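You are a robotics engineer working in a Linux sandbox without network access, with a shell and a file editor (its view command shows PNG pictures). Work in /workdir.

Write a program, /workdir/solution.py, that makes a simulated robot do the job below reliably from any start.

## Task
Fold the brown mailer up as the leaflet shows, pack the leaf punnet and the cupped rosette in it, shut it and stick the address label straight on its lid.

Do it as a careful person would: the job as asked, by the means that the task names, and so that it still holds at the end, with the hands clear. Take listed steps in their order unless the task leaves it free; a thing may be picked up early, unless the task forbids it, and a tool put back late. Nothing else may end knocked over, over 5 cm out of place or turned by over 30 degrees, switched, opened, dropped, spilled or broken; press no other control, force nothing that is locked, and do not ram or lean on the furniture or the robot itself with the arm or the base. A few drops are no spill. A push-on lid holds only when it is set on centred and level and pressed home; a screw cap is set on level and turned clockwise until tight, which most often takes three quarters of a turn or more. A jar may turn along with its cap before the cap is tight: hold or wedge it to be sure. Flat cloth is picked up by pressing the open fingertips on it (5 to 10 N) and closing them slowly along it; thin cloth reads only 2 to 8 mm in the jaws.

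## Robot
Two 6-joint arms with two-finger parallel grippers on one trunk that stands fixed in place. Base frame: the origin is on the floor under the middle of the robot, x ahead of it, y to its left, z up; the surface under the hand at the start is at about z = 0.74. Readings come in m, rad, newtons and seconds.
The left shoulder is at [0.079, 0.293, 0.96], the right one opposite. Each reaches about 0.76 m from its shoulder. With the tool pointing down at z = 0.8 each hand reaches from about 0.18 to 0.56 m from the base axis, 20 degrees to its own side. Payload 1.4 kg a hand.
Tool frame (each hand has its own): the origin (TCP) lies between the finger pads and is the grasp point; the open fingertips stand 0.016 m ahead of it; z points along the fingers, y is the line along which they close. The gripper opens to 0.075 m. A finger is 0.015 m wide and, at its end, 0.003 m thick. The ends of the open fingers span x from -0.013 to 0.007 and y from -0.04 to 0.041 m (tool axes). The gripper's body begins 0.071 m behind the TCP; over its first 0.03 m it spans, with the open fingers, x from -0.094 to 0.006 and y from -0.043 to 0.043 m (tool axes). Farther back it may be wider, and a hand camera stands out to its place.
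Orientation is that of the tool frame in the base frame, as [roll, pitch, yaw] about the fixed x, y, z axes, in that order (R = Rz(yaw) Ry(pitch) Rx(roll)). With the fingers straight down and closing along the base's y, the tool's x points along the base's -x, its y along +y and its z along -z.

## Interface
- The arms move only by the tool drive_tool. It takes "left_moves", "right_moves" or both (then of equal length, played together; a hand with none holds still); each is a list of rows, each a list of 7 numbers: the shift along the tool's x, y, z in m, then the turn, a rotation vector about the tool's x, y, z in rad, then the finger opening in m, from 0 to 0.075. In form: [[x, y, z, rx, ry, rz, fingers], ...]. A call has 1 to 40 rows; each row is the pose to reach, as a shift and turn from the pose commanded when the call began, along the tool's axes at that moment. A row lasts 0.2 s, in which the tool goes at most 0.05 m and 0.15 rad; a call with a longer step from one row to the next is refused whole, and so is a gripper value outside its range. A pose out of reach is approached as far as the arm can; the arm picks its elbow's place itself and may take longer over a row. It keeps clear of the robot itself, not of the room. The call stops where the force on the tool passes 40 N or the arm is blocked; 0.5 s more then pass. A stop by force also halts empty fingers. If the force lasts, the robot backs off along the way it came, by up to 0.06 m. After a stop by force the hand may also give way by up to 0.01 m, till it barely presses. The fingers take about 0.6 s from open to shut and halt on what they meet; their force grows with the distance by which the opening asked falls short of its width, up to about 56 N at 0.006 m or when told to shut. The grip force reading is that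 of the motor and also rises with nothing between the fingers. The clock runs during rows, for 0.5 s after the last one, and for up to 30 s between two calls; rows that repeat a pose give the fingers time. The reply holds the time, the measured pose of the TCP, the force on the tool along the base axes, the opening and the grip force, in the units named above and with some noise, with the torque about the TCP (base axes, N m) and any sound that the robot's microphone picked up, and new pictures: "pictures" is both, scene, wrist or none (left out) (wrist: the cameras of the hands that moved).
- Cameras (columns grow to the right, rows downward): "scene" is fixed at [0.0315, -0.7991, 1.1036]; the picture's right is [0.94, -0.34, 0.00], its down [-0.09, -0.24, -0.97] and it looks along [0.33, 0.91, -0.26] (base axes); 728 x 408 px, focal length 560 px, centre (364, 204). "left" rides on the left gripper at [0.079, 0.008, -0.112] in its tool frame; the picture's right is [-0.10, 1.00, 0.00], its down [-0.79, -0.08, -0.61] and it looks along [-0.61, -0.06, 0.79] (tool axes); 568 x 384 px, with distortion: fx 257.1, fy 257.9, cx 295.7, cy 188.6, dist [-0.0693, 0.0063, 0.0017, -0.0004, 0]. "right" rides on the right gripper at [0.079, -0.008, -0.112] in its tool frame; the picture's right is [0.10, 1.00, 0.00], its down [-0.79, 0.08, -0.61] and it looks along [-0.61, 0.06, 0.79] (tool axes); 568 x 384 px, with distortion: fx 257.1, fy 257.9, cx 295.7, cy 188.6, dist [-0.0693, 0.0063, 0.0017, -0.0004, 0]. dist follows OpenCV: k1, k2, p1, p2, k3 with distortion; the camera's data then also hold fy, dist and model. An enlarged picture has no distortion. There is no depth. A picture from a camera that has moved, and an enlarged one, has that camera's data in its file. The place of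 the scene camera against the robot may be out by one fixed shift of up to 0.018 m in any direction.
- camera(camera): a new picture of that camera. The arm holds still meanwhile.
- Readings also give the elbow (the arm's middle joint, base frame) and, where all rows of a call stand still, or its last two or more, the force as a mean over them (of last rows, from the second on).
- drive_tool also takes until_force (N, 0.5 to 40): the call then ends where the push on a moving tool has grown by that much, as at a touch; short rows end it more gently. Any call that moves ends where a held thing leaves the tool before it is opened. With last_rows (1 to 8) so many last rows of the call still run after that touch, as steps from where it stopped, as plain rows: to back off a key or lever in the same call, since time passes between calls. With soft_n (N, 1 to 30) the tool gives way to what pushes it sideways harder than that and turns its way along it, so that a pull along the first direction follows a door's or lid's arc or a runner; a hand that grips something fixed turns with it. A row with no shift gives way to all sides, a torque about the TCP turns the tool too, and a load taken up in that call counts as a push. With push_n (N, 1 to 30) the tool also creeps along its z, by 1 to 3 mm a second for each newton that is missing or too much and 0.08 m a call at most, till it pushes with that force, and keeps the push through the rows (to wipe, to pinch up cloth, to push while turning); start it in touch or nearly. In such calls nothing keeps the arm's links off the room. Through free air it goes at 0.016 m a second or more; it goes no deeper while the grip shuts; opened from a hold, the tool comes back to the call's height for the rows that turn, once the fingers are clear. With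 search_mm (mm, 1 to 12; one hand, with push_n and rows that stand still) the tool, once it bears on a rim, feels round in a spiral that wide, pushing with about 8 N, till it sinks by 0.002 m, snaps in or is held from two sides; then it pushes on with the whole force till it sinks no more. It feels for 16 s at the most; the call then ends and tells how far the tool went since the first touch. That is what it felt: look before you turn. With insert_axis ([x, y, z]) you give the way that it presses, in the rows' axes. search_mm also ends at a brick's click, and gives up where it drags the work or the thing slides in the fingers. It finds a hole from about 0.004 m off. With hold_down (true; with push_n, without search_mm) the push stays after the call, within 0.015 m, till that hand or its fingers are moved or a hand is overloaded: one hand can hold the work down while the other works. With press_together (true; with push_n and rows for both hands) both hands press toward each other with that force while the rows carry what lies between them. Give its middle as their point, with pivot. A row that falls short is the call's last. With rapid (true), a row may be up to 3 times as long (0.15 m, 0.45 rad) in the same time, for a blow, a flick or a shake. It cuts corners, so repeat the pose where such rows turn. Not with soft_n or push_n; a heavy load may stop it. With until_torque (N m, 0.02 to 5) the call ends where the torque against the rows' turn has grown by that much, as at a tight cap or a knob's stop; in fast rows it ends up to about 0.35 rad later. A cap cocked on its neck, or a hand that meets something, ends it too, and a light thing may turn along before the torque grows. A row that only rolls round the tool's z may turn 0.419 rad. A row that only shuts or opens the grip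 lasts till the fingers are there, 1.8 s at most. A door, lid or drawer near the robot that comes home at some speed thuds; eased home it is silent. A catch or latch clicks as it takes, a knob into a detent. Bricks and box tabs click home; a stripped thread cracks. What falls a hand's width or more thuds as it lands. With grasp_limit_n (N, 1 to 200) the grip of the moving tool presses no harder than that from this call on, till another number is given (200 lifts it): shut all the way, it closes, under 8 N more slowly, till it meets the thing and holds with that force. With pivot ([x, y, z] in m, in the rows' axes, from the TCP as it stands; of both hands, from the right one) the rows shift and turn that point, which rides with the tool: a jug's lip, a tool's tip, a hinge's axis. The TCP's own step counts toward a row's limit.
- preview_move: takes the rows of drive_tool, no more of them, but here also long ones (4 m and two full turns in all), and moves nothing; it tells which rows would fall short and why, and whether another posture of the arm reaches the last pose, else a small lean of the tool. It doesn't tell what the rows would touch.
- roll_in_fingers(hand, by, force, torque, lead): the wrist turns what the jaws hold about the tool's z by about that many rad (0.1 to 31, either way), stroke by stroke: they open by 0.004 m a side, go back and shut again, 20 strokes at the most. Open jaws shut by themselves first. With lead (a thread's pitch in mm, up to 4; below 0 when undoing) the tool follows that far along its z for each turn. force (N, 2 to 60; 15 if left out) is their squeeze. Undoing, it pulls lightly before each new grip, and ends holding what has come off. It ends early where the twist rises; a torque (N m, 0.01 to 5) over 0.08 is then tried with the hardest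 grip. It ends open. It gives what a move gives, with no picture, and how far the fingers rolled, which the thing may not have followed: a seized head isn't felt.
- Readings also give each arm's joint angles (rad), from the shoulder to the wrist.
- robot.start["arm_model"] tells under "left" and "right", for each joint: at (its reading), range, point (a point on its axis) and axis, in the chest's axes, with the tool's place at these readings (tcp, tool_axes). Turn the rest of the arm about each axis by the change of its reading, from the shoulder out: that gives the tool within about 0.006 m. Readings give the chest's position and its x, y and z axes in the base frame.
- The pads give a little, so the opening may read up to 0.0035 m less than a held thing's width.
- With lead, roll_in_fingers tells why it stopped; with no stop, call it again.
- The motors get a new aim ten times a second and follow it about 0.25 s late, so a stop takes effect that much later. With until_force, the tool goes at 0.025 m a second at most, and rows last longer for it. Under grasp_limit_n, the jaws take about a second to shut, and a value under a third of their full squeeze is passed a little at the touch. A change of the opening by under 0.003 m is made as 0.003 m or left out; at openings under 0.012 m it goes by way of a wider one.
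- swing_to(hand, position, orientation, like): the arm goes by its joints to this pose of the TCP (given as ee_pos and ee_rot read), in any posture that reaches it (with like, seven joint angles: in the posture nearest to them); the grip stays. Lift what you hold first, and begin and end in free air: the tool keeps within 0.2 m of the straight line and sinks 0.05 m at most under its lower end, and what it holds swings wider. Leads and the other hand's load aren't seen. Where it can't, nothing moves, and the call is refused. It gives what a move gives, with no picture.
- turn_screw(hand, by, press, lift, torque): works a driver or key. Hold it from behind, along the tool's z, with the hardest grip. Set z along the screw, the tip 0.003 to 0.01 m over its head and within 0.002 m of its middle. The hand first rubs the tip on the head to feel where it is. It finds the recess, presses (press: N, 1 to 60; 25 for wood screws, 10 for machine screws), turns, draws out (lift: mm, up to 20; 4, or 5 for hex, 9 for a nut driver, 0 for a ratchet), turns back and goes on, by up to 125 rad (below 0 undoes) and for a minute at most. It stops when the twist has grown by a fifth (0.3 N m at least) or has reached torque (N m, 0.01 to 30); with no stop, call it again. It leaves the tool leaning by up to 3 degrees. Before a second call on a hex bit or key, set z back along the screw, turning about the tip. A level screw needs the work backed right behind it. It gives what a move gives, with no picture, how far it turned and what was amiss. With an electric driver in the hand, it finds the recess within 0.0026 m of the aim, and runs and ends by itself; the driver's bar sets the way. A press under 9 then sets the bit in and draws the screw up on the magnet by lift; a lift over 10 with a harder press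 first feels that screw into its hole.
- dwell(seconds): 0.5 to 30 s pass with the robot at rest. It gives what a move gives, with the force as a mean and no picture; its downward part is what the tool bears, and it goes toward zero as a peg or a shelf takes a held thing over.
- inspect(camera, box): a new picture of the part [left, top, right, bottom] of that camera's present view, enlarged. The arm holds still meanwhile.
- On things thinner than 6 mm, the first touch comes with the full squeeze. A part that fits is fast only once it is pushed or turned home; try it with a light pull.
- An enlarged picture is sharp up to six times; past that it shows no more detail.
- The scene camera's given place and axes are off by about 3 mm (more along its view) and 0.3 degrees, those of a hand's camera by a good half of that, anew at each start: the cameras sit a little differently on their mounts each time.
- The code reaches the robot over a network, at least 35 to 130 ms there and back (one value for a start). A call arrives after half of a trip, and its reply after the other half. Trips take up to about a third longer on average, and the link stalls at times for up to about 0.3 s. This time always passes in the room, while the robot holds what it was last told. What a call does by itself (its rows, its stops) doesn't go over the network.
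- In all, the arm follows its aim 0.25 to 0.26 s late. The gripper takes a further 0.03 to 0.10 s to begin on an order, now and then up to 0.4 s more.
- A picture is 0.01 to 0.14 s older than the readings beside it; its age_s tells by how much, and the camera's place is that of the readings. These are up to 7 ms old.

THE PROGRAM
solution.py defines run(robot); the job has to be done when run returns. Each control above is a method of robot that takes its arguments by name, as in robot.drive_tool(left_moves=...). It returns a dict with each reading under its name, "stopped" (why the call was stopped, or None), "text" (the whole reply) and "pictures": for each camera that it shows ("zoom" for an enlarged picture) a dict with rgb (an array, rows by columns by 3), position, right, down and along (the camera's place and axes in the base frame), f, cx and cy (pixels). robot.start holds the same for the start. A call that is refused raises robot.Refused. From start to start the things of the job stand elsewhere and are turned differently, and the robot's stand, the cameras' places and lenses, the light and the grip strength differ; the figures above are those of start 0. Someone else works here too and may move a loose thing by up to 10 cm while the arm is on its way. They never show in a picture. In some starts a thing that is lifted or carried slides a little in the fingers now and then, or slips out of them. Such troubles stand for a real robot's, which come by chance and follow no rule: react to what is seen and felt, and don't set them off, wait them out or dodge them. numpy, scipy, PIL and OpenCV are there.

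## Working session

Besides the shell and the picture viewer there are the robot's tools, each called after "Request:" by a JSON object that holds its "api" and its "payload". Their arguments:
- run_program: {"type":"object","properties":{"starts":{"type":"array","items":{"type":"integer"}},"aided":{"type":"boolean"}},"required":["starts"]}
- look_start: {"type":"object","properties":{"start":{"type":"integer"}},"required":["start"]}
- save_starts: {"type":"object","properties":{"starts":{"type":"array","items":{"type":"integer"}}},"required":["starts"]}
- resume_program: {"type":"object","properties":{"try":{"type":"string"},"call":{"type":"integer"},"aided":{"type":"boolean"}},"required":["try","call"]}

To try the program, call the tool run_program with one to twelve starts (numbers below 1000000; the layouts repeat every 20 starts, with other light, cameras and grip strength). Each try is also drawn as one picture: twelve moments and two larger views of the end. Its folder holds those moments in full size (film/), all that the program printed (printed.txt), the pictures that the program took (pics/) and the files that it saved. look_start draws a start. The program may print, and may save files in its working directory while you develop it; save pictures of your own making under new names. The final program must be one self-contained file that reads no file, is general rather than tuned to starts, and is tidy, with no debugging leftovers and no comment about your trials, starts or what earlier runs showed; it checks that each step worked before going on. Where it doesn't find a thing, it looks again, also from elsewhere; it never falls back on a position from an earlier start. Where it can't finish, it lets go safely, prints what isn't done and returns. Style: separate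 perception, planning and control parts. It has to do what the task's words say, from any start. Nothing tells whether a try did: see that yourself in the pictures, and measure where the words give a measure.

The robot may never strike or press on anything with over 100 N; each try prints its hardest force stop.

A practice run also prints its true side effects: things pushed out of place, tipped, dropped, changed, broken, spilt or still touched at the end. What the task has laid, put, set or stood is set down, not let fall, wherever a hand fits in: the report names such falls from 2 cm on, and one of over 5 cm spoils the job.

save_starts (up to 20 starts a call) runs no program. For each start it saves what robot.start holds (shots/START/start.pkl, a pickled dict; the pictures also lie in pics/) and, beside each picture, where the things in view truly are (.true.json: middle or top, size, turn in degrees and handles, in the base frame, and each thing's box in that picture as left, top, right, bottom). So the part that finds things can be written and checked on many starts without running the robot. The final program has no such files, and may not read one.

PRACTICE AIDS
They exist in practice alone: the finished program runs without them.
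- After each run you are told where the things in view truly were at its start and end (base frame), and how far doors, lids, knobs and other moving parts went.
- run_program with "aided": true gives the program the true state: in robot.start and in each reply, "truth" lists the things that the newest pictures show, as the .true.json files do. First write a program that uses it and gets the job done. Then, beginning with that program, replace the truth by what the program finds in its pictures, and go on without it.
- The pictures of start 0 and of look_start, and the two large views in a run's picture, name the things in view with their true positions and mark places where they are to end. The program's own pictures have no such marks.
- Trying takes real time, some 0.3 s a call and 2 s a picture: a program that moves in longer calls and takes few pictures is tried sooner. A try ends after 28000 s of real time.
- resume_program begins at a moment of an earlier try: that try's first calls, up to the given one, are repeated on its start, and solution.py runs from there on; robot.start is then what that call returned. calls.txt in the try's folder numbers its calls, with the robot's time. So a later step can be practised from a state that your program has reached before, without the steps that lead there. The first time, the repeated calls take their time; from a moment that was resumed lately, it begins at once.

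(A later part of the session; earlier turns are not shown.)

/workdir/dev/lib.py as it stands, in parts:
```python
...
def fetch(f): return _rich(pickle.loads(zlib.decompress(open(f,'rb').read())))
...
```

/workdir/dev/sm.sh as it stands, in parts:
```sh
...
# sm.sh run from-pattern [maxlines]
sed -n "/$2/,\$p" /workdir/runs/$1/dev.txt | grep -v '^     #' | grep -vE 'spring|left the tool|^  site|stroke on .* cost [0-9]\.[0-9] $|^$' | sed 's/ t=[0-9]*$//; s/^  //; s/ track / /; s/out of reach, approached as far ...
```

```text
truly, at the end (base frame, m): brown mailer middle [0.404, 0.0, 0.741], turned -79.0 degrees; leaf punnet middle [0.445, 0.315, 0.76], turned 88.0 degrees; brown mailer inside top [0.408, 0.001, 0.743], turned -79.0 degrees; cupped rosette middle [0.345, 0.32, 0.763], turned 88.0 degrees; address label middle [0.473, -0.264, 0.815], turned -121.0 degrees; brown mailer tuck flap middle [0.482, 0.016, 0.925], turned to -0.0 degrees (shut 90.0, open 0.0); brown mailer left lid wing middle [0.451, 0.106, 0.85], turned to 1.0 degrees (shut 90.0, open 0.0); brown mailer lid middle [0.47, 0.013, 0.851], turned to -0.8 degrees (shut 90.0, open 0.0); brown mailer left inner wall middle [0.384, 0.103, 0.817], turned to 70.8 degrees (shut 90.0, open 0.0); brown mailer left wall top middle [0.38, 0.123, 0.793], turned to 14.2 degrees (shut 90.0, open 0.0); brown mailer left back ear middle [0.421, 0.084, 0.774], turned to 92.6 degrees (shut 90.0, open 0.0); brown mailer left outer wall middle [0.384, 0.102, 0.766], turned to 49.7 degrees (shut 90.0, open 0.0); brown mailer left front ear middle [0.337, 0.068, 0.778], turned to 89.1 degrees (shut 90.0, open 0.0); brown mailer back wall middle [0.457, 0.011, 0.773], turned to 81.1 degrees (shut 90.0, open 0.0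); brown mailer right lid wing middle [0.488, -0.08, 0.85], turned to 0.2 degrees (shut 90.0, open 0.0); brown mailer front wall middle [0.336, -0.014, 0.765], turned to 49.1 degrees (shut 90.0, open 0.0)
truly, parts that move: brown mailer front wall turns from 90 (shut) to 0 (open) degrees: 0 at the start, 0 to 96.5 on the way, 49.1 at the end; brown mailer left inner wall turns from 90 (shut) to 0 (open) degrees: -0 at the start, -0 to 124.5 on the way, 70.8 at the end; brown mailer left back ear turns from 90 (shut) to 0 (open) degrees: 0 at the start, -22.2 to 155 on the way, 92.6 at the end; brown mailer right front ear turns from 90 (shut) to 0 (open) degrees: -0 at the start, -1.2 to 0.8 on the way, 0.8 at the end; brown mailer left wall top turns from 90 (shut) to 0 (open) degrees: -0 at the start, -11.8 to 88.6 on the way, 14.2 at the end; brown mailer left outer wall turns from 90 (shut) to 0 (open) degrees: -0 at the start, -0 to 90.6 on the way, 49.7 at the end; brown mailer left lid wing turns from 90 (shut) to 0 (open) degrees: 0 at the start, 0 to 11 on the way, 1 at the end; brown mailer left front ear turns from 90 (shut) to 0 (open) degrees: -0 at the start, -3.2 to 162.1 on the way, 89.1 at the end
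the left back ear fold: the front wall is not between the fingers; looking again
the left wall: a move was stopped: None; looking again
the left wall: a move was stopped: stopped in row 21 (left hand): the force on the tool passed its limit at 42 N (the readings are from after the stop); the commanded pose is now the measured one; looking again
the left wall: the front wall is not between the fingers; looking again
the left wall: the front wall is not between the fingers; looking again
FAILED in folding the sides Trouble('the left wall did not work')

start 4: the program ran to its end; ended at 1010 s after 313 calls; force stops 0; side effects: none; picture: runs/109_start4/film.png
truly, at the start (base frame, m): brown mailer middle [0.319, -0.107, 0.741], turned -66.0 degrees; leaf punnet middle [0.431, 0.259, 0.76], turned 173.0 degrees; brown mailer inside top [0.323, -0.105, 0.743], turned -66.0 degrees; cupped rosette middle [0.419, 0.16, 0.763], turned 173.0 degrees; address label middle [0.345, -0.481, 0.815], turned -77.0 degrees; brown mailer left back ear middle [0.35, 0.018, 0.741], turned to 0.0 degrees (shut 90.0, open 0.0); brown mailer left inner wall middle [0.245, 0.061, 0.741], turned to -0.0 degrees (shut 90.0, open 0.0); brown mailer left wall top middle [0.258, 0.03, 0.741], turned to -0.0 degrees (shut 90.0, open 0.0); brown mailer left outer wall middle [0.273, -0.002, 0.741], turned to -0.0 degrees (shut 90.0, open 0.0); brown mailer left lid wing middle [0.426, 0.045, 0.741], turned to 0.0 degrees (shut 90.0, open 0.0); brown mailer right front ear middle [0.288, -0.232, 0.741], turned to -0.0 degrees (shut 90.0, open 0.0); brown mailer right outer wall middle [0.366, -0.212, 0.741], turned to -0.0 degrees (shut 90.0, open 0.0); small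 brown potting board middle [0.425, 0.21, 0.746], turned 173.0 degrees; brown mailer right wall top middle [0.38, -0.244, 0.741], turned to -0.0 degrees (shut 90.0, open 0.0); brown mailer right inner wall middle [0.394, -0.275, 0.741], turned to -0.0 degrees (shut 90.0, open 0.0); brown mailer back wall middle [0.393, -0.074, 0.741], turned to -0.0 degrees (shut 90.0, open 0.0)
truly, at the end (base frame, m): brown mailer middle [0.36, -0.068, 0.741], turned -69.0 degrees; leaf punnet middle [0.431, 0.259, 0.76], turned 173.0 degrees; cupped rosette middle [0.419, 0.16, 0.763], turned 173.0 degrees; address label middle [0.345, -0.481, 0.815], turned -77.0 degrees; brown mailer right inner wall middle [0.394, -0.158, 0.811], turned to 51.1 degrees (shut 90.0, open 0.0); brown mailer right wall top middle [0.404, -0.184, 0.793], turned to 50.5 degrees (shut 90.0, open 0.0); brown mailer right lid wing middle [0.457, -0.132, 0.85], turned to -0.8 degrees (shut 90.0, open 0.0); brown mailer right front ear middle [0.34, -0.161, 0.778], turned to 89.3 degrees (shut 90.0, open 0.0); brown mailer right outer wall middle [0.397, -0.165, 0.766], turned to 49.4 degrees (shut 90.0, open 0.0); brown mailer lid middle [0.423, -0.044, 0.85], turned to -0.3 degrees (shut 90.0, open 0.0); brown mailer tuck flap middle [0.436, -0.039, 0.924], turned to 0.0 degrees (shut 90.0, open 0.0); brown mailer front wall middle [0.295, -0.093, 0.766], turned to 50.7 degrees (shut 90.0, open 0.0); brown mailer back wall middle [0.41, -0.049, 0.773], turned to 80.1 degrees (shut 90.0, open 0.0); brown mailer left lid wing middle [0.389, 0.045, 0.85], turned to 1.3 degrees (shut 90.0, open 0.0); brown mailer left front ear middle [0.26, 0.002, 0.765], turned to 0.6 degrees (shut 90.0, open 0.0);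 brown mailer left back ear middle [0.379, 0.047, 0.77], turned to -12.1 degrees (shut 90.0, open 0.0)
truly, parts that move: brown mailer left back ear turns from 90 (shut) to 0 (open) degrees: 0 at the start, -27.3 to 0 on the way, -12.1 at the end; brown mailer left inner wall turns from 90 (shut) to 0 (open) degrees: -0 at the start, -0 to -0 on the way, -0 at the end; brown mailer left wall top turns from 90 (shut) to 0 (open) degrees: -0 at the start, -0 to -0 on the way, -0 at the end; brown mailer left outer wall turns from 90 (shut) to 0 (open) degrees: -0 at the start, -0 to 3.2 on the way, 0 at the end; brown mailer left lid wing turns from 90 (shut) to 0 (open) degrees: 0 at the start, 0 to 1.8 on the way, 1.3 at the end; brown mailer right front ear turns from 90 (shut) to 0 (open) degrees: -0 at the start, -5.8 to 160.2 on the way, 89.3 at the end; brown mailer right outer wall turns from 90 (shut) to 0 (open) degrees: -0 at the start, -0.1 to 90.5 on the way, 49.4 at the end; brown mailer right wall top turns from 90 (shut) to 0 (open) degrees: -0 at the start, -0.3 to 93.1 on the way, 50.5 at the end
the right back ear fold: the front wall is not between the fingers; looking again
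the right wall: a move was stopped: None; looking again
the right wall: the front wall is not between the fingers; looking again
the right wall: the front wall is not between the fingers; looking again
the right wall: the front wall is not between the fingers; looking again
FAILED in folding the sides Trouble('the right wall did not work')

start 5: the program ran to its end; ended at 644 s after 135 calls; force stops 0; side effects: none; picture: runs/109_start5/film.png
truly, at the start (base frame, m): brown mailer middle [0.255, -0.011, 0.741], turned -82.0 degrees; leaf punnet middle [0.49, 0.351, 0.76], turned 130.0 degrees; brown mailer inside top [0.259, -0.011, 0.743], turned -82.0 degrees; cupped rosette middle [0.413, 0.287, 0.763], turned 130.0 degrees; address label middle [0.351, -0.38, 0.815], turned -96.0 degrees; brown mailer left back ear middle [0.318, 0.1, 0.741], turned to 0.0 degrees (shut 90.0, open 0.0); brown mailer right back ear middle [0.348, -0.1, 0.741], turned to 0.0 degrees (shut 90.0, open 0.0); brown mailer right outer wall middle [0.272, -0.125, 0.741], turned to -0.0 degrees (shut 90.0, open 0.0); brown mailer left wall top middle [0.233, 0.137, 0.741], turned to -0.0 degrees (shut 90.0, open 0.0); brown mailer left outer wall middle [0.238, 0.103, 0.741], turned to -0.0 degrees (shut 90.0, open 0.0); brown mailer right wall top middle [0.277, -0.16, 0.741], turned to -0.0 degrees (shut 90.0, open 0.0); brown mailer left inner wall middle [0.228, 0.171, 0.741], turned to -0.0 degrees (shut 90.0, open 0.0); brown mailer left lid wing middle [0.399, 0.106, 0.741], turned to 0.0 degrees (shut 90.0, open 0.0); brown mailer right inner wall middle [0.281, -0.193, 0.741], turned to -0.0 degrees (shut 90.0, open 0.0); brown mailer back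 wall middle [0.335, 0.0, 0.741], turned to -0.0 degrees (shut 90.0, open 0.0); brown mailer right lid wing middle [0.426, -0.082, 0.741], turned to 0.0 degrees (shut 90.0, open 0.0)
truly, at the end (base frame, m): brown mailer middle [0.259, -0.003, 0.741], turned -82.0 degrees; leaf punnet middle [0.49, 0.351, 0.76], turned 130.0 degrees; brown mailer inside top [0.263, -0.003, 0.743], turned -82.0 degrees; cupped rosette middle [0.413, 0.287, 0.763], turned 130.0 degrees; address label middle [0.351, -0.38, 0.815], turned -96.0 degrees; brown mailer back wall middle [0.339, 0.008, 0.741], turned to -0.0 degrees (shut 90.0, open 0.0); brown mailer right back ear middle [0.351, -0.093, 0.742], turned to 0.0 degrees (shut 90.0, open 0.0); brown mailer lid middle [0.417, 0.019, 0.741], turned to 0.0 degrees (shut 90.0, open 0.0); brown mailer left back ear middle [0.323, 0.108, 0.742], turned to 0.0 degrees (shut 90.0, open 0.0); brown mailer right outer wall middle [0.275, -0.117, 0.742], turned to 0.0 degrees (shut 90.0, open 0.0); brown mailer right lid wing middle [0.43, -0.075, 0.742], turned to 0.0 degrees (shut 90.0, open 0.0); brown mailer left outer wall middle [0.242, 0.11, 0.742], turned to 0.0 degrees (shut 90.0, open 0.0); brown mailer left lid wing middle [0.403, 0.113, 0.742], turned to 0.0 degrees (shut 90.0, open 0.0); brown mailer front wall middle [0.179, -0.015, 0.742], turned to 0.0 degrees (shut 90.0, open 0.0); brown mailer right wall top middle [0.28, -0.152, 0.742], turned to -0.0 degrees (shut 90.0, open 0.0); brown mailer right front ear middle [0.195, -0.115, 0.742], turned to 0.0 degrees (shut 90.0, open 0.0)
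truly, parts that move: brown mailer left back ear turns from 90 (shut) to 0 (open) degrees: 0 at the start, 0 to 0 on the way, 0 at the end; brown mailer right back ear turns from 90 (shut) to 0 (open) degrees: 0 at the start, 0 to 0 on the way, 0 at the end; brown mailer right outer wall turns from 90 (shut) to 0 (open) degrees: -0 at the start, -0 to -0 on the way, 0 at the end; brown mailer left wall top turns from 90 (shut) to 0 (open) degrees: -0 at the start, -0 to -0 on the way, -0 at the end; brown mailer left outer wall turns from 90 (shut) to 0 (open) degrees: -0 at the start, -0 to -0 on the way, 0 at the end; brown mailer right wall top turns from 90 (shut) to 0 (open) degrees: -0 at the start, -0 to -0 on the way, -0 at the end; brown mailer left inner wall turns from 90 (shut) to 0 (open) degrees: -0 at the start, -0 to -0 on the way, -0 at the end; brown mailer left lid wing turns from 90 (shut) to 0 (open) degrees: 0 at the start, 0 to 0 on the way, 0 at the end
the back fold: a move was stopped: None; looking again
the back fold: a move was stopped: None; looking again
the back fold: a move was stopped: None; looking again
the back fold: a move was stopped: None; looking again
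FAILED in raising the walls Trouble('the back fold did not work')

start 6: the program ran to its end; ended at 1905 s after 605 calls; force stops 0; side effects: none; picture: runs/109_start6/film.png
truly, at the start (base frame, m): brown mailer middle [0.308, -0.117, 0.741], turned -65.0 degrees; leaf punnet middle [0.289, 0.263, 0.76], turned -106.0 degrees; brown mailer inside top [0.312, -0.115, 0.743], turned -65.0 degrees; cupped rosette middle [0.386, 0.236, 0.763], turned -106.0 degrees; address label middle [0.333, -0.387, 0.815], turned -119.0 degrees; brown mailer left inner wall middle [0.23, 0.05, 0.741], turned to -0.0 degrees (shut 90.0, open 0.0); brown mailer left wall top middle [0.245, 0.019, 0.741], turned to -0.0 degrees (shut 90.0, open 0.0); brown mailer right outer wall middle [0.357, -0.221, 0.741], turned to -0.0 degrees (shut 90.0, open 0.0); brown mailer right back ear middle [0.423, -0.175, 0.741], turned to 0.0 degrees (shut 90.0, open 0.0); brown mailer left outer wall middle [0.259, -0.012, 0.741], turned to -0.0 degrees (shut 90.0, open 0.0); brown mailer right wall top middle [0.372, -0.252, 0.741], turned to -0.0 degrees (shut 90.0, open 0.0); brown mailer left back ear middle [0.337, 0.009, 0.741], turned to 0.0 degrees (shut 90.0, open 0.0); brown mailer back wall middle [0.381, -0.082, 0.741], turned to -0.0 degrees (shut 90.0, open 0.0); brown mailer right front ear middle [0.28, -0.242, 0.741], turned to -0.0 degrees (shut 90.0, open 0.0); brown mailer right inner wall middle [0.386, -0.283, 0.741], turned to -0.0 degrees (shut 90.0, open 0.0); brown mailer front wall middle [0.236, -0.151, 0.741], turned to 0.0 degrees (shut 90.0, open 0.0)
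truly, at the end (base frame, m): brown mailer middle [0.404, 0.025, 0.741], turned -81.0 degrees; leaf punnet middle [0.289, 0.263, 0.76], turned -106.0 degrees; brown mailer inside top [0.408, 0.026, 0.743], turned -81.0 degrees; cupped rosette middle [0.386, 0.236, 0.763], turned -106.0 degrees; address label middle [0.333, -0.387, 0.815], turned -119.0 degrees; brown mailer tuck flap middle [0.44, 0.031, 0.926], turned to 0.9 degrees (shut 90.0, open 0.0); brown mailer lid middle [0.448, 0.032, 0.852], turned to 5.4 degrees (shut 90.0, open 0.0); brown mailer right lid wing middle [0.463, -0.062, 0.851], turned to -0.5 degrees (shut 90.0, open 0.0); brown mailer front wall middle [0.355, 0.017, 0.773], turned to 88.3 degrees (shut 90.0, open 0.0); brown mailer left wall top middle [0.392, 0.104, 0.804], turned to 90.6 degrees (shut 90.0, open 0.0); brown mailer left lid wing middle [0.433, 0.126, 0.851], turned to 1.0 degrees (shut 90.0, open 0.0); brown mailer right inner wall middle [0.423, -0.092, 0.821], turned to 64.3 degrees (shut 90.0, open 0.0); brown mailer right front ear middle [0.388, -0.057, 0.772], turned to 95.3 degrees (shut 90.0, open 0.0); brown mailer left inner wall middle [0.392, 0.1, 0.774], turned to 88.7 degrees (shut 90.0, open 0.0); brown mailer back wall middle [0.453, 0.033, 0.773], turned to 90.1 degrees (shut 90.0, open 0.0); brown mailer left outer wall middle [0.391, 0.107, 0.773], turned to 89.5 degrees (shut 90.0, open 0.0)
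truly, parts that move: brown mailer left inner wall turns from 90 (shut) to 0 (open) degrees: -0 at the start, -0 to 109 on the way, 88.7 at the end; brown mailer left wall top turns from 90 (shut) to 0 (open) degrees: -0 at the start, -0.2 to 98 on the way, 90.6 at the end; brown mailer right outer wall turns from 90 (shut) to 0 (open) degrees: -0 at the start, -0 to 90.4 on the way, 51.1 at the end; brown mailer right back ear turns from 90 (shut) to 0 (open) degrees: 0 at the start, -31.1 to 154 on the way, 91.6 at the end; brown mailer left outer wall turns from 90 (shut) to 0 (open) degrees: -0 at the start, -0.1 to 90.6 on the way, 89.5 at the end; brown mailer right wall top turns from 90 (shut) to 0 (open) degrees: -0 at the start, -0.7 to 18.7 on the way, 0.9 at the end; brown mailer left back ear turns from 90 (shut) to 0 (open) degrees: 0 at the start, -31.1 to 162.6 on the way, 89.4 at the end; brown mailer back wall turns from 90 (shut) to 0 (open) degrees: -0 at the start, -0 to 149.1 on the way, 90.1 at the end
the left back ear fold: the front wall is not between the fingers; looking again
the left back ear fold: the front wall is not between the fingers; looking again
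the left wall: a move was stopped: None; looking again
the right wall: the wall is not flat between the jaws; looking again
the right wall: the wall is not flat between the jaws; looking again
the right wall: the wall is not flat between the jaws; looking again
the right wall: the wall is not flat between the jaws; looking again
FAILED in folding the sides Trouble('the right wall did not work')

start 7: the program ran to its end; ended at 802 s after 264 calls; force stops 0; side effects: post box front is still touched; picture: runs/109_start7/film.png
truly, at the start (base frame, m): brown mailer middle [0.248, -0.111, 0.741], turned -85.0 degrees; leaf punnet middle [0.472, 0.195, 0.76], turned 174.0 degrees; brown mailer inside top [0.252, -0.111, 0.743], turned -85.0 degrees; cupped rosette middle [0.461, 0.095, 0.763], turned 174.0 degrees; address label middle [0.309, -0.474, 0.815], turned -103.0 degrees; brown mailer right back ear middle [0.336, -0.205, 0.741], turned to 0.0 degrees (shut 90.0, open 0.0); brown mailer right outer wall middle [0.258, -0.226, 0.741], turned to -0.0 degrees (shut 90.0, open 0.0); brown mailer right wall top middle [0.262, -0.261, 0.741], turned to -0.0 degrees (shut 90.0, open 0.0); brown mailer right lid wing middle [0.415, -0.191, 0.741], turned to 0.0 degrees (shut 90.0, open 0.0); brown mailer right inner wall middle [0.265, -0.295, 0.741], turned to -0.0 degrees (shut 90.0, open 0.0); brown mailer back wall middle [0.328, -0.104, 0.741], turned to -0.0 degrees (shut 90.0, open 0.0); brown mailer lid middle [0.407, -0.097, 0.741], turned to -0.0 degrees (shut 90.0, open 0.0); brown mailer right front ear middle [0.178, -0.22, 0.741], turned to -0.0 degrees (shut 90.0, open 0.0); brown mailer front wall middle [0.168, -0.119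, 0.741], turned to 0.0 degrees (shut 90.0, open 0.0); brown mailer tuck flap middle [0.481, -0.09, 0.741], turned to -0.0 degrees (shut 90.0, open 0.0); brown mailer left back ear middle [0.317, -0.003, 0.741], turned to 0.0 degrees (shut 90.0, open 0.0)
truly, at the end (base frame, m): brown mailer middle [0.347, -0.072, 0.742], turned -77.0 degrees; leaf punnet middle [0.472, 0.195, 0.76], turned 174.0 degrees; brown mailer inside top [0.351, -0.072, 0.743], turned -77.0 degrees; cupped rosette middle [0.461, 0.095, 0.763], turned 174.0 degrees; address label middle [0.309, -0.474, 0.815], turned -103.0 degrees; brown mailer front wall middle [0.298, -0.083, 0.773], turned to 88.3 degrees (shut 90.0, open 0.0); brown mailer right lid wing middle [0.425, -0.152, 0.851], turned to -0.9 degrees (shut 90.0, open 0.0); brown mailer left outer wall middle [0.322, 0.04, 0.742], turned to 0.0 degrees (shut 90.0, open 0.0); brown mailer left back ear middle [0.379, 0.038, 0.771], turned to -6.7 degrees (shut 90.0, open 0.0); brown mailer back wall middle [0.399, -0.061, 0.773], turned to 83.2 degrees (shut 90.0, open 0.0); brown mailer left wall top middle [0.314, 0.074, 0.742], turned to -0.1 degrees (shut 90.0, open 0.0); brown mailer tuck flap middle [0.407, -0.059, 0.927], turned to 0.7 degrees (shut 90.0, open 0.0); brown mailer lid middle [0.404, -0.06, 0.851], turned to 4.6 degrees (shut 90.0, open 0.0); brown mailer right back ear middle [0.395, -0.142, 0.774], turned to 93.9 degrees (shut 90.0, open 0.0); brown mailer left lid wing middle [0.383, 0.033, 0.851], turned to 0.0 degrees (shut 90.0, open 0.0); brown mailer right front ear middle [0.322, -0.182, 0.772], turned to 2.2 degrees (shut 90.0, open 0.0)
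truly, parts that move: brown mailer right back ear turns from 90 (shut) to 0 (open) degrees: 0 at the start, -18.6 to 160.8 on the way, 93.9 at the end; brown mailer right outer wall turns from 90 (shut) to 0 (open) degrees: -0 at the start, -0 to 5 on the way, 0.6 at the end; brown mailer right wall top turns from 90 (shut) to 0 (open) degrees: -0 at the start, -0.4 to -0 on the way, -0.3 at the end; brown mailer right lid wing turns from 90 (shut) to 0 (open) degrees: 0 at the start, -0.9 to 14.1 on the way, -0.9 at the end; brown mailer right inner wall turns from 90 (shut) to 0 (open) degrees: -0 at the start, -0 to 0.4 on the way, 0.3 at the end; brown mailer back wall turns from 90 (shut) to 0 (open) degrees: -0 at the start, -0 to 144.6 on the way, 83.2 at the end; brown mailer lid turns from 90 (shut) to 0 (open) degrees: -0 at the start, -0 to 17.1 on the way, 4.6 at the end; brown mailer right front ear turns from 90 (shut) to 0 (open) degrees: -0 at the start, -11.4 to 11.7 on the way, 2.2 at the end
FAILED in folding the sides Trouble('the right front ear fold did not work')

start 9: the program ran to its end; ended at 1679 s after 576 calls; force stops 0; side effects: none; picture: runs/109_start9/film.png
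truly, at the start (base frame, m): brown mailer middle [0.331, -0.024, 0.741], turned -119.0 degrees; leaf punnet middle [0.486, 0.352, 0.76], turned 137.0 degrees; brown mailer inside top [0.335, -0.026, 0.743], turned -119.0 degrees; cupped rosette middle [0.418, 0.278, 0.763], turned 137.0 degrees; address label middle [0.33, -0.34, 0.815], turned -124.0 degrees; brown mailer left front ear middle [0.312, 0.102, 0.741], turned to -0.0 degrees (shut 90.0, open 0.0); brown mailer left inner wall middle [0.421, 0.136, 0.741], turned to -0.0 degrees (shut 90.0, open 0.0); brown mailer left wall top middle [0.404, 0.106, 0.741], turned to -0.0 degrees (shut 90.0, open 0.0); small brown potting board middle [0.452, 0.315, 0.746], turned 137.0 degrees; brown mailer left outer wall middle [0.387, 0.076, 0.741], turned to -0.0 degrees (shut 90.0, open 0.0); brown mailer right outer wall middle [0.275, -0.125, 0.741], turned to -0.0 degrees (shut 90.0, open 0.0); brown mailer right wall top middle [0.258, -0.155, 0.741], turned to -0.0 degrees (shut 90.0, open 0.0); brown mailer right front ear middle [0.213, -0.075, 0.741], turned to -0.0 degrees (shut 90.0, open 0.0); brown mailer right inner wall middle [0.242, -0.185, 0.741], turned to -0.0 degrees (shut 90.0, open 0.0); brown mailer right back ear middle [0.351, -0.151, 0.741], turned to 0.0 degrees (shut 90.0, open 0.0); brown mailer front wall middle [0.261, 0.015, 0.741], turned to 0.0 degrees (shut 90.0, open 0.0)
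truly, at the end (base frame, m): brown mailer middle [0.396, -0.022, 0.741], turned -95.0 degrees; leaf punnet middle [0.486, 0.353, 0.76], turned 138.0 degrees; brown mailer inside top [0.4, -0.022, 0.743], turned -95.0 degrees; cupped rosette middle [0.445, 0.294, 0.763], turned 137.0 degrees; address label middle [0.33, -0.34, 0.815], turned -124.0 degrees; brown mailer tuck flap middle [0.449, -0.027, 0.927], turned to 0.5 degrees (shut 90.0, open 0.0); brown mailer lid middle [0.447, -0.026, 0.852], turned to -1.3 degrees (shut 90.0, open 0.0); brown mailer right lid wing middle [0.438, -0.121, 0.852], turned to 1.1 degrees (shut 90.0, open 0.0); brown mailer right wall top middle [0.389, -0.102, 0.805], turned to 85.7 degrees (shut 90.0, open 0.0); brown mailer front wall middle [0.347, -0.018, 0.773], turned to 90.1 degrees (shut 90.0, open 0.0); brown mailer right inner wall middle [0.389, -0.098, 0.774], turned to 93.6 degrees (shut 90.0, open 0.0); brown mailer right outer wall middle [0.389, -0.105, 0.773], turned to 89.6 degrees (shut 90.0, open 0.0); brown mailer left lid wing middle [0.455, 0.068, 0.851], turned to -0.6 degrees (shut 90.0, open 0.0); brown mailer left wall top middle [0.402, 0.058, 0.804], turned to 94.7 degrees (shut 90.0, open 0.0); brown mailer back wall middle [0.445, -0.026, 0.773], turned to 89.4 degrees (shut 90.0, open 0.0); brown mailer left front ear middle [0.375, 0.06, 0.771], turned to 89.4 degrees (shut 90.0, open 0.0)
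truly, parts that move: brown mailer left front ear turns from 90 (shut) to 0 (open) degrees: -0 at the start, -0.3 to 159.8 on the way, 89.4 at the end; brown mailer left inner wall turns from 90 (shut) to 0 (open) degrees: -0 at the start, -0 to 111.2 on the way, 84.6 at the end; brown mailer left wall top turns from 90 (shut) to 0 (open) degrees: -0 at the start, -0.1 to 98.5 on the way, 94.7 at the end; brown mailer left outer wall turns from 90 (shut) to 0 (open) degrees: -0 at the start, -0 to 90.5 on the way, 89.6 at the end; brown mailer right outer wall turns from 90 (shut) to 0 (open) degrees: -0 at the start, -0 to 90.5 on the way, 89.6 at the end; brown mailer right wall top turns from 90 (shut) to 0 (open) degrees: -0 at the start, -0 to 97.9 on the way, 85.7 at the end; brown mailer right front ear turns from 90 (shut) to 0 (open) degrees: -0 at the start, -6.1 to 162.1 on the way, 89.4 at the end; brown mailer right inner wall turns from 90 (shut) to 0 (open) degrees: -0 at the start, -0.3 to 104 on the way, 93.6 at the end
the left wall: a move was stopped: None; looking again
the left wall: the left arm finds no free way; looking again
packing the rosette: the rosette is no longer there; looking again
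packing the rosette: the rosette is no longer there; looking again
packing the rosette: the left arm was stopped on its way; looking again
packing the rosette: the rosette is no longer there; looking again
packing the rosette: the rosette is no longer there; looking again
FAILED in packing Trouble('packing the rosette did not work')

start 10: the program ran to its end; ended at 1652 s after 587 calls; force stops 1, the hardest at 40 N; side effects: none; picture: runs/109_start10/film.png
truly, at the start (base frame, m): brown mailer middle [0.364, -0.058, 0.741], turned -63.0 degrees; leaf punnet middle [0.511, 0.295, 0.76], turned 90.0 degrees; brown mailer inside top [0.368, -0.056, 0.743], turned -63.0 degrees; cupped rosette middle [0.411, 0.295, 0.763], turned 90.0 degrees; address label middle [0.415, -0.343, 0.815], turned -94.0 degrees; brown mailer left inner wall middle [0.28, 0.105, 0.741], turned to -0.0 degrees (shut 90.0, open 0.0); brown mailer left wall top middle [0.295, 0.075, 0.741], turned to -0.0 degrees (shut 90.0, open 0.0); brown mailer front wall middle [0.293, -0.095, 0.741], turned to 0.0 degrees (shut 90.0, open 0.0); brown mailer left back ear middle [0.388, 0.069, 0.741], turned to 0.0 degrees (shut 90.0, open 0.0); brown mailer right front ear middle [0.341, -0.184, 0.741], turned to -0.0 degrees (shut 90.0, open 0.0); small brown potting board middle [0.461, 0.295, 0.746], turned 90.0 degrees; brown mailer left lid wing middle [0.462, 0.1, 0.741], turned to 0.0 degrees (shut 90.0, open 0.0); brown mailer left outer wall middle [0.311, 0.044, 0.741], turned to -0.0 degrees (shut 90.0, open 0.0); brown mailer right outer wall middle [0.417, -0.16, 0.741], turned to -0.0 degrees (shut 90.0, open 0.0); brown mailer right wall top middle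 [0.433, -0.191, 0.741], turned to -0.0 degrees (shut 90.0, open 0.0); brown mailer left front ear middle [0.247, -0.004, 0.741], turned to -0.0 degrees (shut 90.0, open 0.0)
truly, at the end (base frame, m): brown mailer middle [0.379, 0.0, 0.741], turned -96.0 degrees; leaf punnet middle [0.511, 0.295, 0.76], turned 90.0 degrees; brown mailer inside top [0.383, 0.0, 0.743], turned -96.0 degrees; cupped rosette middle [0.384, 0.033, 0.754], turned 160.0 degrees; address label middle [0.415, -0.343, 0.815], turned -94.0 degrees; brown mailer tuck flap middle [0.43, -0.005, 0.927], turned to -0.0 degrees (shut 90.0, open 0.0); brown mailer lid middle [0.429, -0.005, 0.852], turned to -1.2 degrees (shut 90.0, open 0.0); brown mailer left lid wing middle [0.439, 0.089, 0.852], turned to 1.2 degrees (shut 90.0, open 0.0); brown mailer left wall top middle [0.388, 0.08, 0.805], turned to 88.1 degrees (shut 90.0, open 0.0); brown mailer right lid wing middle [0.419, -0.1, 0.852], turned to 0.0 degrees (shut 90.0, open 0.0); brown mailer front wall middle [0.331, 0.006, 0.773], turned to 90.1 degrees (shut 90.0, open 0.0); brown mailer left inner wall middle [0.388, 0.076, 0.774], turned to 91.2 degrees (shut 90.0, open 0.0); brown mailer left outer wall middle [0.389, 0.083, 0.773], turned to 89.6 degrees (shut 90.0, open 0.0); brown mailer right wall top middle [0.371, -0.079, 0.804], turned to 94.0 degrees (shut 90.0, open 0.0); brown mailer left back ear middle [0.416, 0.077, 0.771], turned to 89.4 degrees (shut 90.0, open 0.0); brown mailer back wall middle [0.428, -0.005, 0.773], turned to 90.1 degrees (shut 90.0, open 0.0)
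truly, parts that move: brown mailer left inner wall turns from 90 (shut) to 0 (open) degrees: -0 at the start, -0.2 to 110.7 on the way, 91.2 at the end; brown mailer left wall top turns from 90 (shut) to 0 (open) degrees: -0 at the start, -0.3 to 96.5 on the way, 88.1 at the end; brown mailer front wall turns from 90 (shut) to 0 (open) degrees: 0 at the start, 0 to 103.1 on the way, 90.1 at the end; brown mailer left back ear turns from 90 (shut) to 0 (open) degrees: 0 at the start, -27.9 to 158 on the way, 89.4 at the end; brown mailer right front ear turns from 90 (shut) to 0 (open) degrees: -0 at the start, -6 to 158.9 on the way, 89.8 at the end; brown mailer left lid wing turns from 90 (shut) to 0 (open) degrees: 0 at the start, 0 to 12 on the way, 1.2 at the end; brown mailer left outer wall turns from 90 (shut) to 0 (open) degrees: -0 at the start, -0 to 90.5 on the way, 89.6 at the end; brown mailer right outer wall turns from 90 (shut) to 0 (open) degrees: -0 at the start, -0.2 to 90.4 on the way, 89.6 at the end
the right wall: a move was stopped: stopped in row 5 (right hand): the force on the tool passed its limit at 40 N (the readings are from after the stop); the commanded pose is now the measured one; looking again
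packing the rosette: the rosette is no longer there; looking again
packing the rosette: the rosette is no longer there; looking again
packing the rosette: the rosette is no longer there; looking again
packing the rosette: the rosette is no longer there; looking again
packing the punnet: the punnet is no longer there; looking again
packing the punnet: the punnet is no longer there; looking again
packing the punnet: the punnet is no longer there; looking again
packing the punnet: the punnet is no longer there; looking again
packing the punnet: the punnet is no longer there; looking again
FAILED in packing Trouble('packing the punnet did not work')

start 11: the program ran to its end; ended at 817 s after 248 calls; force stops 0; side effects: none; picture: runs/109_start11/film.png
truly, at the start (base frame, m): brown mailer middle [0.288, 0.091, 0.741], turned -96.0 degrees; leaf punnet middle [0.44, 0.447, 0.76], turned -103.0 degrees; brown mailer inside top [0.292, 0.091, 0.743], turned -96.0 degrees; cupped rosette middle [0.537, 0.424, 0.763], turned -103.0 degrees; address label middle [0.363, -0.184, 0.815], turned -120.0 degrees; brown mailer right outer wall middle [0.276, -0.023, 0.741], turned to -0.0 degrees (shut 90.0, open 0.0); brown mailer right wall top middle [0.273, -0.058, 0.741], turned to -0.0 degrees (shut 90.0, open 0.0); brown mailer right front ear middle [0.199, -0.002, 0.741], turned to -0.0 degrees (shut 90.0, open 0.0); brown mailer right inner wall middle [0.269, -0.092, 0.741], turned to -0.0 degrees (shut 90.0, open 0.0); brown mailer right back ear middle [0.356, -0.017, 0.741], turned to 0.0 degrees (shut 90.0, open 0.0); brown mailer front wall middle [0.208, 0.099, 0.741], turned to 0.0 degrees (shut 90.0, open 0.0); brown mailer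 back wall middle [0.368, 0.083, 0.741], turned to -0.0 degrees (shut 90.0, open 0.0); brown mailer right lid wing middle [0.436, -0.019, 0.741], turned to 0.0 degrees (shut 90.0, open 0.0); brown mailer lid middle [0.446, 0.075, 0.741], turned to -0.0 degrees (shut 90.0, open 0.0); brown mailer left front ear middle [0.219, 0.2, 0.741], turned to -0.0 degrees (shut 90.0, open 0.0); brown mailer left outer wall middle [0.299, 0.206, 0.741], turned to -0.0 degrees (shut 90.0, open 0.0)
truly, at the end (base frame, m): brown mailer middle [0.409, -0.002, 0.789], turned -112.0 degrees; leaf punnet middle [0.44, 0.447, 0.76], turned -103.0 degrees; brown mailer inside top [0.412, -0.004, 0.786], turned -112.0 degrees; cupped rosette middle [0.537, 0.424, 0.763], turned -103.0 degrees; address label middle [0.372, -0.189, 0.827], turned -120.0 degrees; brown mailer left front ear middle [0.451, 0.066, 0.851], turned to 94.9 degrees (shut 90.0, open 0.0); brown mailer left wall top middle [0.466, 0.136, 0.787], turned to -0.2 degrees (shut 90.0, open 0.0); brown mailer left outer wall middle [0.453, 0.104, 0.787], turned to 1.0 degrees (shut 90.0, open 0.0); brown mailer left inner wall middle [0.479, 0.168, 0.787], turned to 0.1 degrees (shut 90.0, open 0.0); brown mailer front wall middle [0.404, 0.001, 0.862], turned to 48.6 degrees (shut 90.0, open 0.0); brown mailer left back ear middle [0.476, 0.054, 0.772], turned to 95.4 degrees (shut 90.0, open 0.0); brown mailer left lid wing middle [0.559, 0.039, 0.776], turned to 1.1 degrees (shut 90.0, open 0.0); brown mailer back wall middle [0.455, -0.021, 0.753], turned to 84.4 degrees (shut 90.0, open 0.0); brown mailer right front ear middle [0.366, -0.093, 0.863], turned to 0.7 degrees (shut 90.0, open 0.0); brown mailer lid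 middle [0.524, -0.049, 0.778], turned to 1.0 degrees (shut 90.0, open 0.0); brown mailer right outer wall middle [0.366, -0.109, 0.791], turned to -1.2 degrees (shut 90.0, open 0.0)
truly, parts that move: brown mailer right outer wall turns from 90 (shut) to 0 (open) degrees: -0 at the start, -1.2 to 3 on the way, -1.2 at the end; brown mailer right wall top turns from 90 (shut) to 0 (open) degrees: -0 at the start, -2.8 to -0 on the way, -1.4 at the end; brown mailer right front ear turns from 90 (shut) to 0 (open) degrees: -0 at the start, -1.5 to 0.7 on the way, 0.7 at the end; brown mailer right inner wall turns from 90 (shut) to 0 (open) degrees: -0 at the start, -2.4 to -0 on the way, -1.4 at the end; brown mailer right back ear turns from 90 (shut) to 0 (open) degrees: 0 at the start, -26.8 to 0 on the way, -8.2 at the end; brown mailer front wall turns from 90 (shut) to 0 (open) degrees: 0 at the start, 0 to 97.5 on the way, 48.6 at the end; brown mailer back wall turns from 90 (shut) to 0 (open) degrees: -0 at the start, -0 to 147.5 on the way, 84.4 at the end; brown mailer right lid wing turns from 90 (shut) to 0 (open) degrees: 0 at the start, 0 to 1.5 on the way, 1.3 at the end
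the left wall: the mailer is not where it was expected; looking again
FAILED in folding the sides Trouble('the mailer is lost')

start 12: the program ran to its end; ended at 1605 s after 545 calls; force stops 0; side effects: none; picture: runs/109_start12/film.png
truly, at the start (base frame, m): brown mailer middle [0.287, -0.039, 0.741], turned -73.0 degrees; leaf punnet middle [0.295, 0.293, 0.76], turned -118.0 degrees; brown mailer inside top [0.291, -0.038, 0.743], turned -73.0 degrees; cupped rosette middle [0.384, 0.247, 0.763], turned -118.0 degrees; address label middle [0.343, -0.409, 0.815], turned -71.0 degrees; brown mailer right wall top middle [0.33, -0.182, 0.741], turned to -0.0 degrees (shut 90.0, open 0.0); brown mailer right inner wall middle [0.34, -0.215, 0.741], turned to -0.0 degrees (shut 90.0, open 0.0); brown mailer right outer wall middle [0.32, -0.149, 0.741], turned to -0.0 degrees (shut 90.0, open 0.0); brown mailer right back ear middle [0.392, -0.113, 0.741], turned to 0.0 degrees (shut 90.0, open 0.0); brown mailer right front ear middle [0.241, -0.158, 0.741], turned to -0.0 degrees (shut 90.0, open 0.0); brown mailer left back ear middle [0.334, 0.081, 0.741], turned to 0.0 degrees (shut 90.0, open 0.0); brown mailer left wall top middle [0.244, 0.105, 0.741], turned to -0.0 degrees (shut 90.0, open 0.0); brown mailer left outer wall middle [0.254, 0.071, 0.741], turned to -0.0 degrees (shut 90.0, open 0.0); brown mailer right lid wing middle [0.467, -0.084, 0.741], turned to 0.0 degrees (shut 90.0, open 0.0); brown mailer left inner wall middle [0.235, 0.137, 0.741], turned to -0.0 degrees (shut 90.0, open 0.0); brown mailer back wall middle [0.365, -0.016, 0.741], turned to -0.0 degrees (shut 90.0, open 0.0)
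truly, at the end (base frame, m): brown mailer middle [0.364, 0.005, 0.741], turned -76.0 degrees; leaf punnet middle [0.295, 0.293, 0.76], turned -118.0 degrees; brown mailer inside top [0.368, 0.006, 0.743], turned -76.0 degrees; cupped rosette middle [0.361, 0.039, 0.754], turned -10.0 degrees; address label middle [0.343, -0.409, 0.815], turned -71.0 degrees; brown mailer tuck flap middle [0.415, 0.018, 0.927], turned to 1.0 degrees (shut 90.0, open 0.0); brown mailer lid middle [0.413, 0.018, 0.852], turned to -1.4 degrees (shut 90.0, open 0.0); brown mailer right lid wing middle [0.437, -0.074, 0.851], turned to -0.8 degrees (shut 90.0, open 0.0); brown mailer right wall top middle [0.384, -0.073, 0.805], turned to 85.0 degrees (shut 90.0, open 0.0); brown mailer left lid wing middle [0.389, 0.11, 0.852], turned to 1.0 degrees (shut 90.0, open 0.0); brown mailer front wall middle [0.316, -0.007, 0.773], turned to 90.2 degrees (shut 90.0, open 0.0); brown mailer left wall top middle [0.344, 0.083, 0.805], turned to 80.3 degrees (shut 90.0, open 0.0); brown mailer right inner wall middle [0.383, -0.069, 0.774], turned to 94.3 degrees (shut 90.0, open 0.0); brown mailer right outer wall middle [0.385, -0.076, 0.773], turned to 89.6 degrees (shut 90.0, open 0.0); brown mailer back wall middle [0.412, 0.017, 0.773], turned to 89.5 degrees (shut 90.0, open 0.0); brown mailer left inner wall middle [0.345, 0.079, 0.775], turned to 99.0 degrees (shut 90.0, open 0.0)
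truly, parts that move: brown mailer right wall top turns from 90 (shut) to 0 (open) degrees: -0 at the start, -0.2 to 98.2 on the way, 85 at the end; brown mailer right inner wall turns from 90 (shut) to 0 (open) degrees: -0 at the start, -0 to 109.5 on the way, 94.3 at the end; brown mailer right outer wall turns from 90 (shut) to 0 (open) degrees: -0 at the start, -0 to 90.5 on the way, 89.6 at the end; brown mailer right back ear turns from 90 (shut) to 0 (open) degrees: 0 at the start, -28.3 to 157 on the way, 89.4 at the end; brown mailer right front ear turns from 90 (shut) to 0 (open) degrees: -0 at the start, -12.7 to 157.7 on the way, 89.4 at the end; brown mailer left back ear turns from 90 (shut) to 0 (open) degrees: 0 at the start, -28.3 to 161.4 on the way, 89.4 at the end; brown mailer left wall top turns from 90 (shut) to 0 (open) degrees: -0 at the start, -0.3 to 95.9 on the way, 80.3 at the end; brown mailer left outer wall turns from 90 (shut) to 0 (open) degrees: -0 at the start, -0.1 to 90.5 on the way, 89.6 at the end
the left wall: a move was stopped: None; looking again
packing the punnet: the punnet is no longer there; looking again
packing the punnet: the punnet is no longer there; looking again
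packing the punnet: the punnet is no longer there; looking again
packing the punnet: the punnet is no longer there; looking again
packing the punnet: the punnet is no longer there; looking again
FAILED in packing Trouble('packing the punnet did not work')

start 13: the program ran to its end; ended at 1144 s after 334 calls; force stops 0; side effects: none; picture: runs/109_start13/film.png
truly, at the start (base frame, m): brown mailer middle [0.354, 0.104, 0.741], turned -87.0 degrees; leaf punnet middle [0.504, 0.366, 0.76], turned 53.0 degrees; brown mailer inside top [0.358, 0.105, 0.743], turned -87.0 degrees; cupped rosette middle [0.424, 0.427, 0.763], turned 53.0 degrees; address label middle [0.445, -0.249, 0.815], turned -119.0 degrees; brown mailer right front ear middle [0.281, -0.001, 0.741], turned to -0.0 degrees (shut 90.0, open 0.0); brown mailer right outer wall middle [0.361, -0.01, 0.741], turned to -0.0 degrees (shut 90.0, open 0.0); brown mailer right wall top middle [0.363, -0.045, 0.741], turned to -0.0 degrees (shut 90.0, open 0.0); brown mailer front wall middle [0.274, 0.1, 0.741], turned to 0.0 degrees (shut 90.0, open 0.0); brown mailer right inner wall middle [0.365, -0.079, 0.741], turned to -0.0 degrees (shut 90.0, open 0.0); brown mailer right back ear middle [0.439, 0.008, 0.741], turned to 0.0 degrees (shut 90.0, open 0.0); brown mailer left wall top middle [0.345, 0.254, 0.741], turned to -0.0 degrees (shut 90.0, open 0.0); brown mailer left outer wall middle [0.347, 0.219, 0.741], turned to -0.0 degrees (shut 90.0, open 0.0); brown mailer left inner wall middle [0.343, 0.288, 0.741], turned to -0.0 degrees (shut 90.0, open 0.0); brown mailer left front ear middle [0.269, 0.201, 0.741], turned to -0.0 degrees (shut 90.0, open 0.0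); brown mailer back wall middle [0.434, 0.109, 0.741], turned to -0.0 degrees (shut 90.0, open 0.0)
truly, at the end (base frame, m): brown mailer middle [0.394, 0.022, 0.742], turned -105.0 degrees; leaf punnet middle [0.504, 0.366, 0.76], turned 53.0 degrees; brown mailer inside top [0.398, 0.021, 0.743], turned -105.0 degrees; cupped rosette middle [0.424, 0.427, 0.763], turned 53.0 degrees; address label middle [0.445, -0.249, 0.815], turned -119.0 degrees; brown mailer tuck flap middle [0.472, 0.001, 0.924], turned to 0.0 degrees (shut 90.0, open 0.0); brown mailer lid middle [0.459, 0.004, 0.85], turned to -0.3 degrees (shut 90.0, open 0.0); brown mailer left lid wing middle [0.484, 0.096, 0.85], turned to 1.2 degrees (shut 90.0, open 0.0); brown mailer right lid wing middle [0.434, -0.087, 0.85], turned to 1.3 degrees (shut 90.0, open 0.0); brown mailer back wall middle [0.447, 0.008, 0.773], turned to 80.4 degrees (shut 90.0, open 0.0); brown mailer front wall middle [0.327, 0.04, 0.765], turned to 49.6 degrees (shut 90.0, open 0.0); brown mailer right front ear middle [0.323, -0.042, 0.778], turned to 90.2 degrees (shut 90.0, open 0.0); brown mailer left back ear middle [0.477, 0.104, 0.77], turned to -13.0 degrees (shut 90.0, open 0.0); brown mailer right back ear middle [0.406, -0.062, 0.775], turned to 94.3 degrees (shut 90.0, open 0.0); brown mailer left front ear middle [0.355, 0.138, 0.764], turned to 0.3 degrees (shut 90.0, open 0.0); brown mailer left outer wall middle [0.424, 0.133, 0.742], turned to 0.0 degrees (shut 90.0, open 0.0)
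truly, parts that move: brown mailer right front ear turns from 90 (shut) to 0 (open) degrees: -0 at the start, -0.4 to 161 on the way, 90.2 at the end; brown mailer right outer wall turns from 90 (shut) to 0 (open) degrees: -0 at the start, -0 to 2.8 on the way, 0.1 at the end; brown mailer right wall top turns from 90 (shut) to 0 (open) degrees: -0 at the start, -0.2 to -0 on the way, -0 at the end; brown mailer front wall turns from 90 (shut) to 0 (open) degrees: 0 at the start, 0 to 99.2 on the way, 49.6 at the end; brown mailer right inner wall turns from 90 (shut) to 0 (open) degrees: -0 at the start, -0.1 to 0.2 on the way, -0.1 at the end; brown mailer right back ear turns from 90 (shut) to 0 (open) degrees: 0 at the start, -27.8 to 158.5 on the way, 94.3 at the end; brown mailer left wall top turns from 90 (shut) to 0 (open) degrees: -0 at the start, -0.2 to -0 on the way, -0.1 at the end; brown mailer left outer wall turns from 90 (shut) to 0 (open) degrees: -0 at the start, -0 to 4.7 on the way, 0 at the end
the right wall: the wall is not flat between the jaws; looking again
the right wall: the front wall is not between the fingers; looking again
the right wall: the front wall is not between the fingers; looking again
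the right wall: the wall is not flat between the jaws; looking again
FAILED in folding the sides Trouble('the right wall did not work')
```

```bash
cd /workdir/dev; grep -h -B0 '!!' ../runs/109_*/dev.txt | grep -v "left the tool" | sed 's/the force on.*/FORCE/; s/out of reach, approached as far as the arm can//' | cut -c1-140 | head -30; grep -h "look \(rosette\|punnet\) 0.01" ../runs/109_start{0,9,10,12}/dev.txt | cut -c1-80 | awk 'NR%2==1' | head -16
```

```text
--
--
--
  !! 195 stopped in row 5 (left hand): FORCE
--
  !! 255 stopped in row 5 (left hand): FORCE
--
--
  !! 332 stopped in row 8 (right hand): FORCE
--
--
  !! 327 stopped in row 5 (right hand): FORCE
--
  !! 335 None ['right hand : row 27 (row 27: joint 4 at its end (1 is at the shoulder); short by 0.004 m and 0.017 rad)']
--
--
--
--
  !! 224 None ["left hand : row 5 (row 5: the arm would meet the robot's body; short by 0.004 m and 0.0 rad)"]
--
--
--
  !! 244 None ["left hand : row 2 (row 2: the arm would meet the robot's body; short by 0.013 m and 0.035 rad)"]
--
  !! 290 stopped in row 21 (left hand): FORCE
--
  !! 317 None ['right hand : row 26 (row 26: joint 4 at its end (1 is at the shoulder); short by 0.007 m and 0.035 rad)']
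--
  !! 255 None ["left hand : row 3 (row 3: the arm would meet the robot's body; short by 0.008 m and 0.017 rad)"]
--
  #56 look rosette 0.01 r=0.53 (416 380 -82) err -0.7 0.3 -113.7°
  #382 look rosette 0.01 r=0.04 (433 357 85) err -1.4 3.0 52.6°
  #417 look rosette 0.01 r=0.18 (435 352 137) err 0.7 -2.5 105.3°
  #449 look rosette 0.01 r=0.17 (435 352 -102) err -0.1 -2.7 -133.9°
  #64 look punnet 0.01 r=0.40 (479 350 137) err 1.4 2.7 0.0°
  #486 look rosette 0.01 r=0.19 (439 291 178) err 3.1 1.4 41.3°
  #545 look rosette 0.01 r=0.18 (439 291 -76) err 2.9 1.6 147.4°
  #55 look rosette 0.01 r=0.55 (401 296 -144) err 1.0 -0.9 126.4°
  #420 look rosette 0.01 r=0.09 (400 296 -121) err 0.8 -1.7 149.3°
  #448 look rosette 0.01 r=0.19 (404 296 114) err 4.3 -0.9 23.6°
  #479 look rosette 0.01 r=0.20 (402 293 -138) err 2.1 -4.6 132.2°
  #529 look punnet 0.01 r=0.16 (500 298 91) err -0.0 -0.6 1.0°
  #563 look punnet 0.01 r=0.18 (500 297 91) err 0.1 -1.7 1.1°
  #57 look rosette 0.01 r=0.54 (381 241 -55) err 0.8 -1.1 63.5°
  #427 look rosette 0.01 r=0.24 (379 238 160) err -0.4 -3.7 -82.2°
  #480 look punnet 0.01 r=0.15 (291 287 -119) err -0.4 -2.0 -0.6°
```

```bash
cd /workdir/dev; cat > q10.py <<'E'
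from lib import *
import sys,glob
ims=[]
for f in sys.argv[1:]:
    n,pics,frame,reach,turn,t,O=fetch(f); p=pics[0]; p.depth=p.depth.astype(np.float32); im=np.ascontiguousarray(p.rgb[...,::-1]).copy()
    dep=cv2.resize((p.depth<1).astype(np.uint8),(im.shape[1],im.shape[0])); im[(dep>0)&((np.indices(dep.shape).sum(0)%6)==0)]=(0,0,255)
    ims.append(cv2.resize(im,(426,288)))
ims+=[ims[0]*0]*(-len(ims)%3); cv2.imwrite('/tmp/a.png',np.vstack([np.hstack(ims[k:k+3]) for k in range(0,len(ims),3)]))
E
python3 q10.py $(for s in 0 10 12; do grep "look \(rosette\|punnet\) 0.01" ../runs/109_start$s/dev.txt | tail -1 | awk -v s=$s '{printf "../runs/109_start%d/lk_%04d.pkz\n", s, substr($1,2)}'; done)
```

```text
(no output)
```

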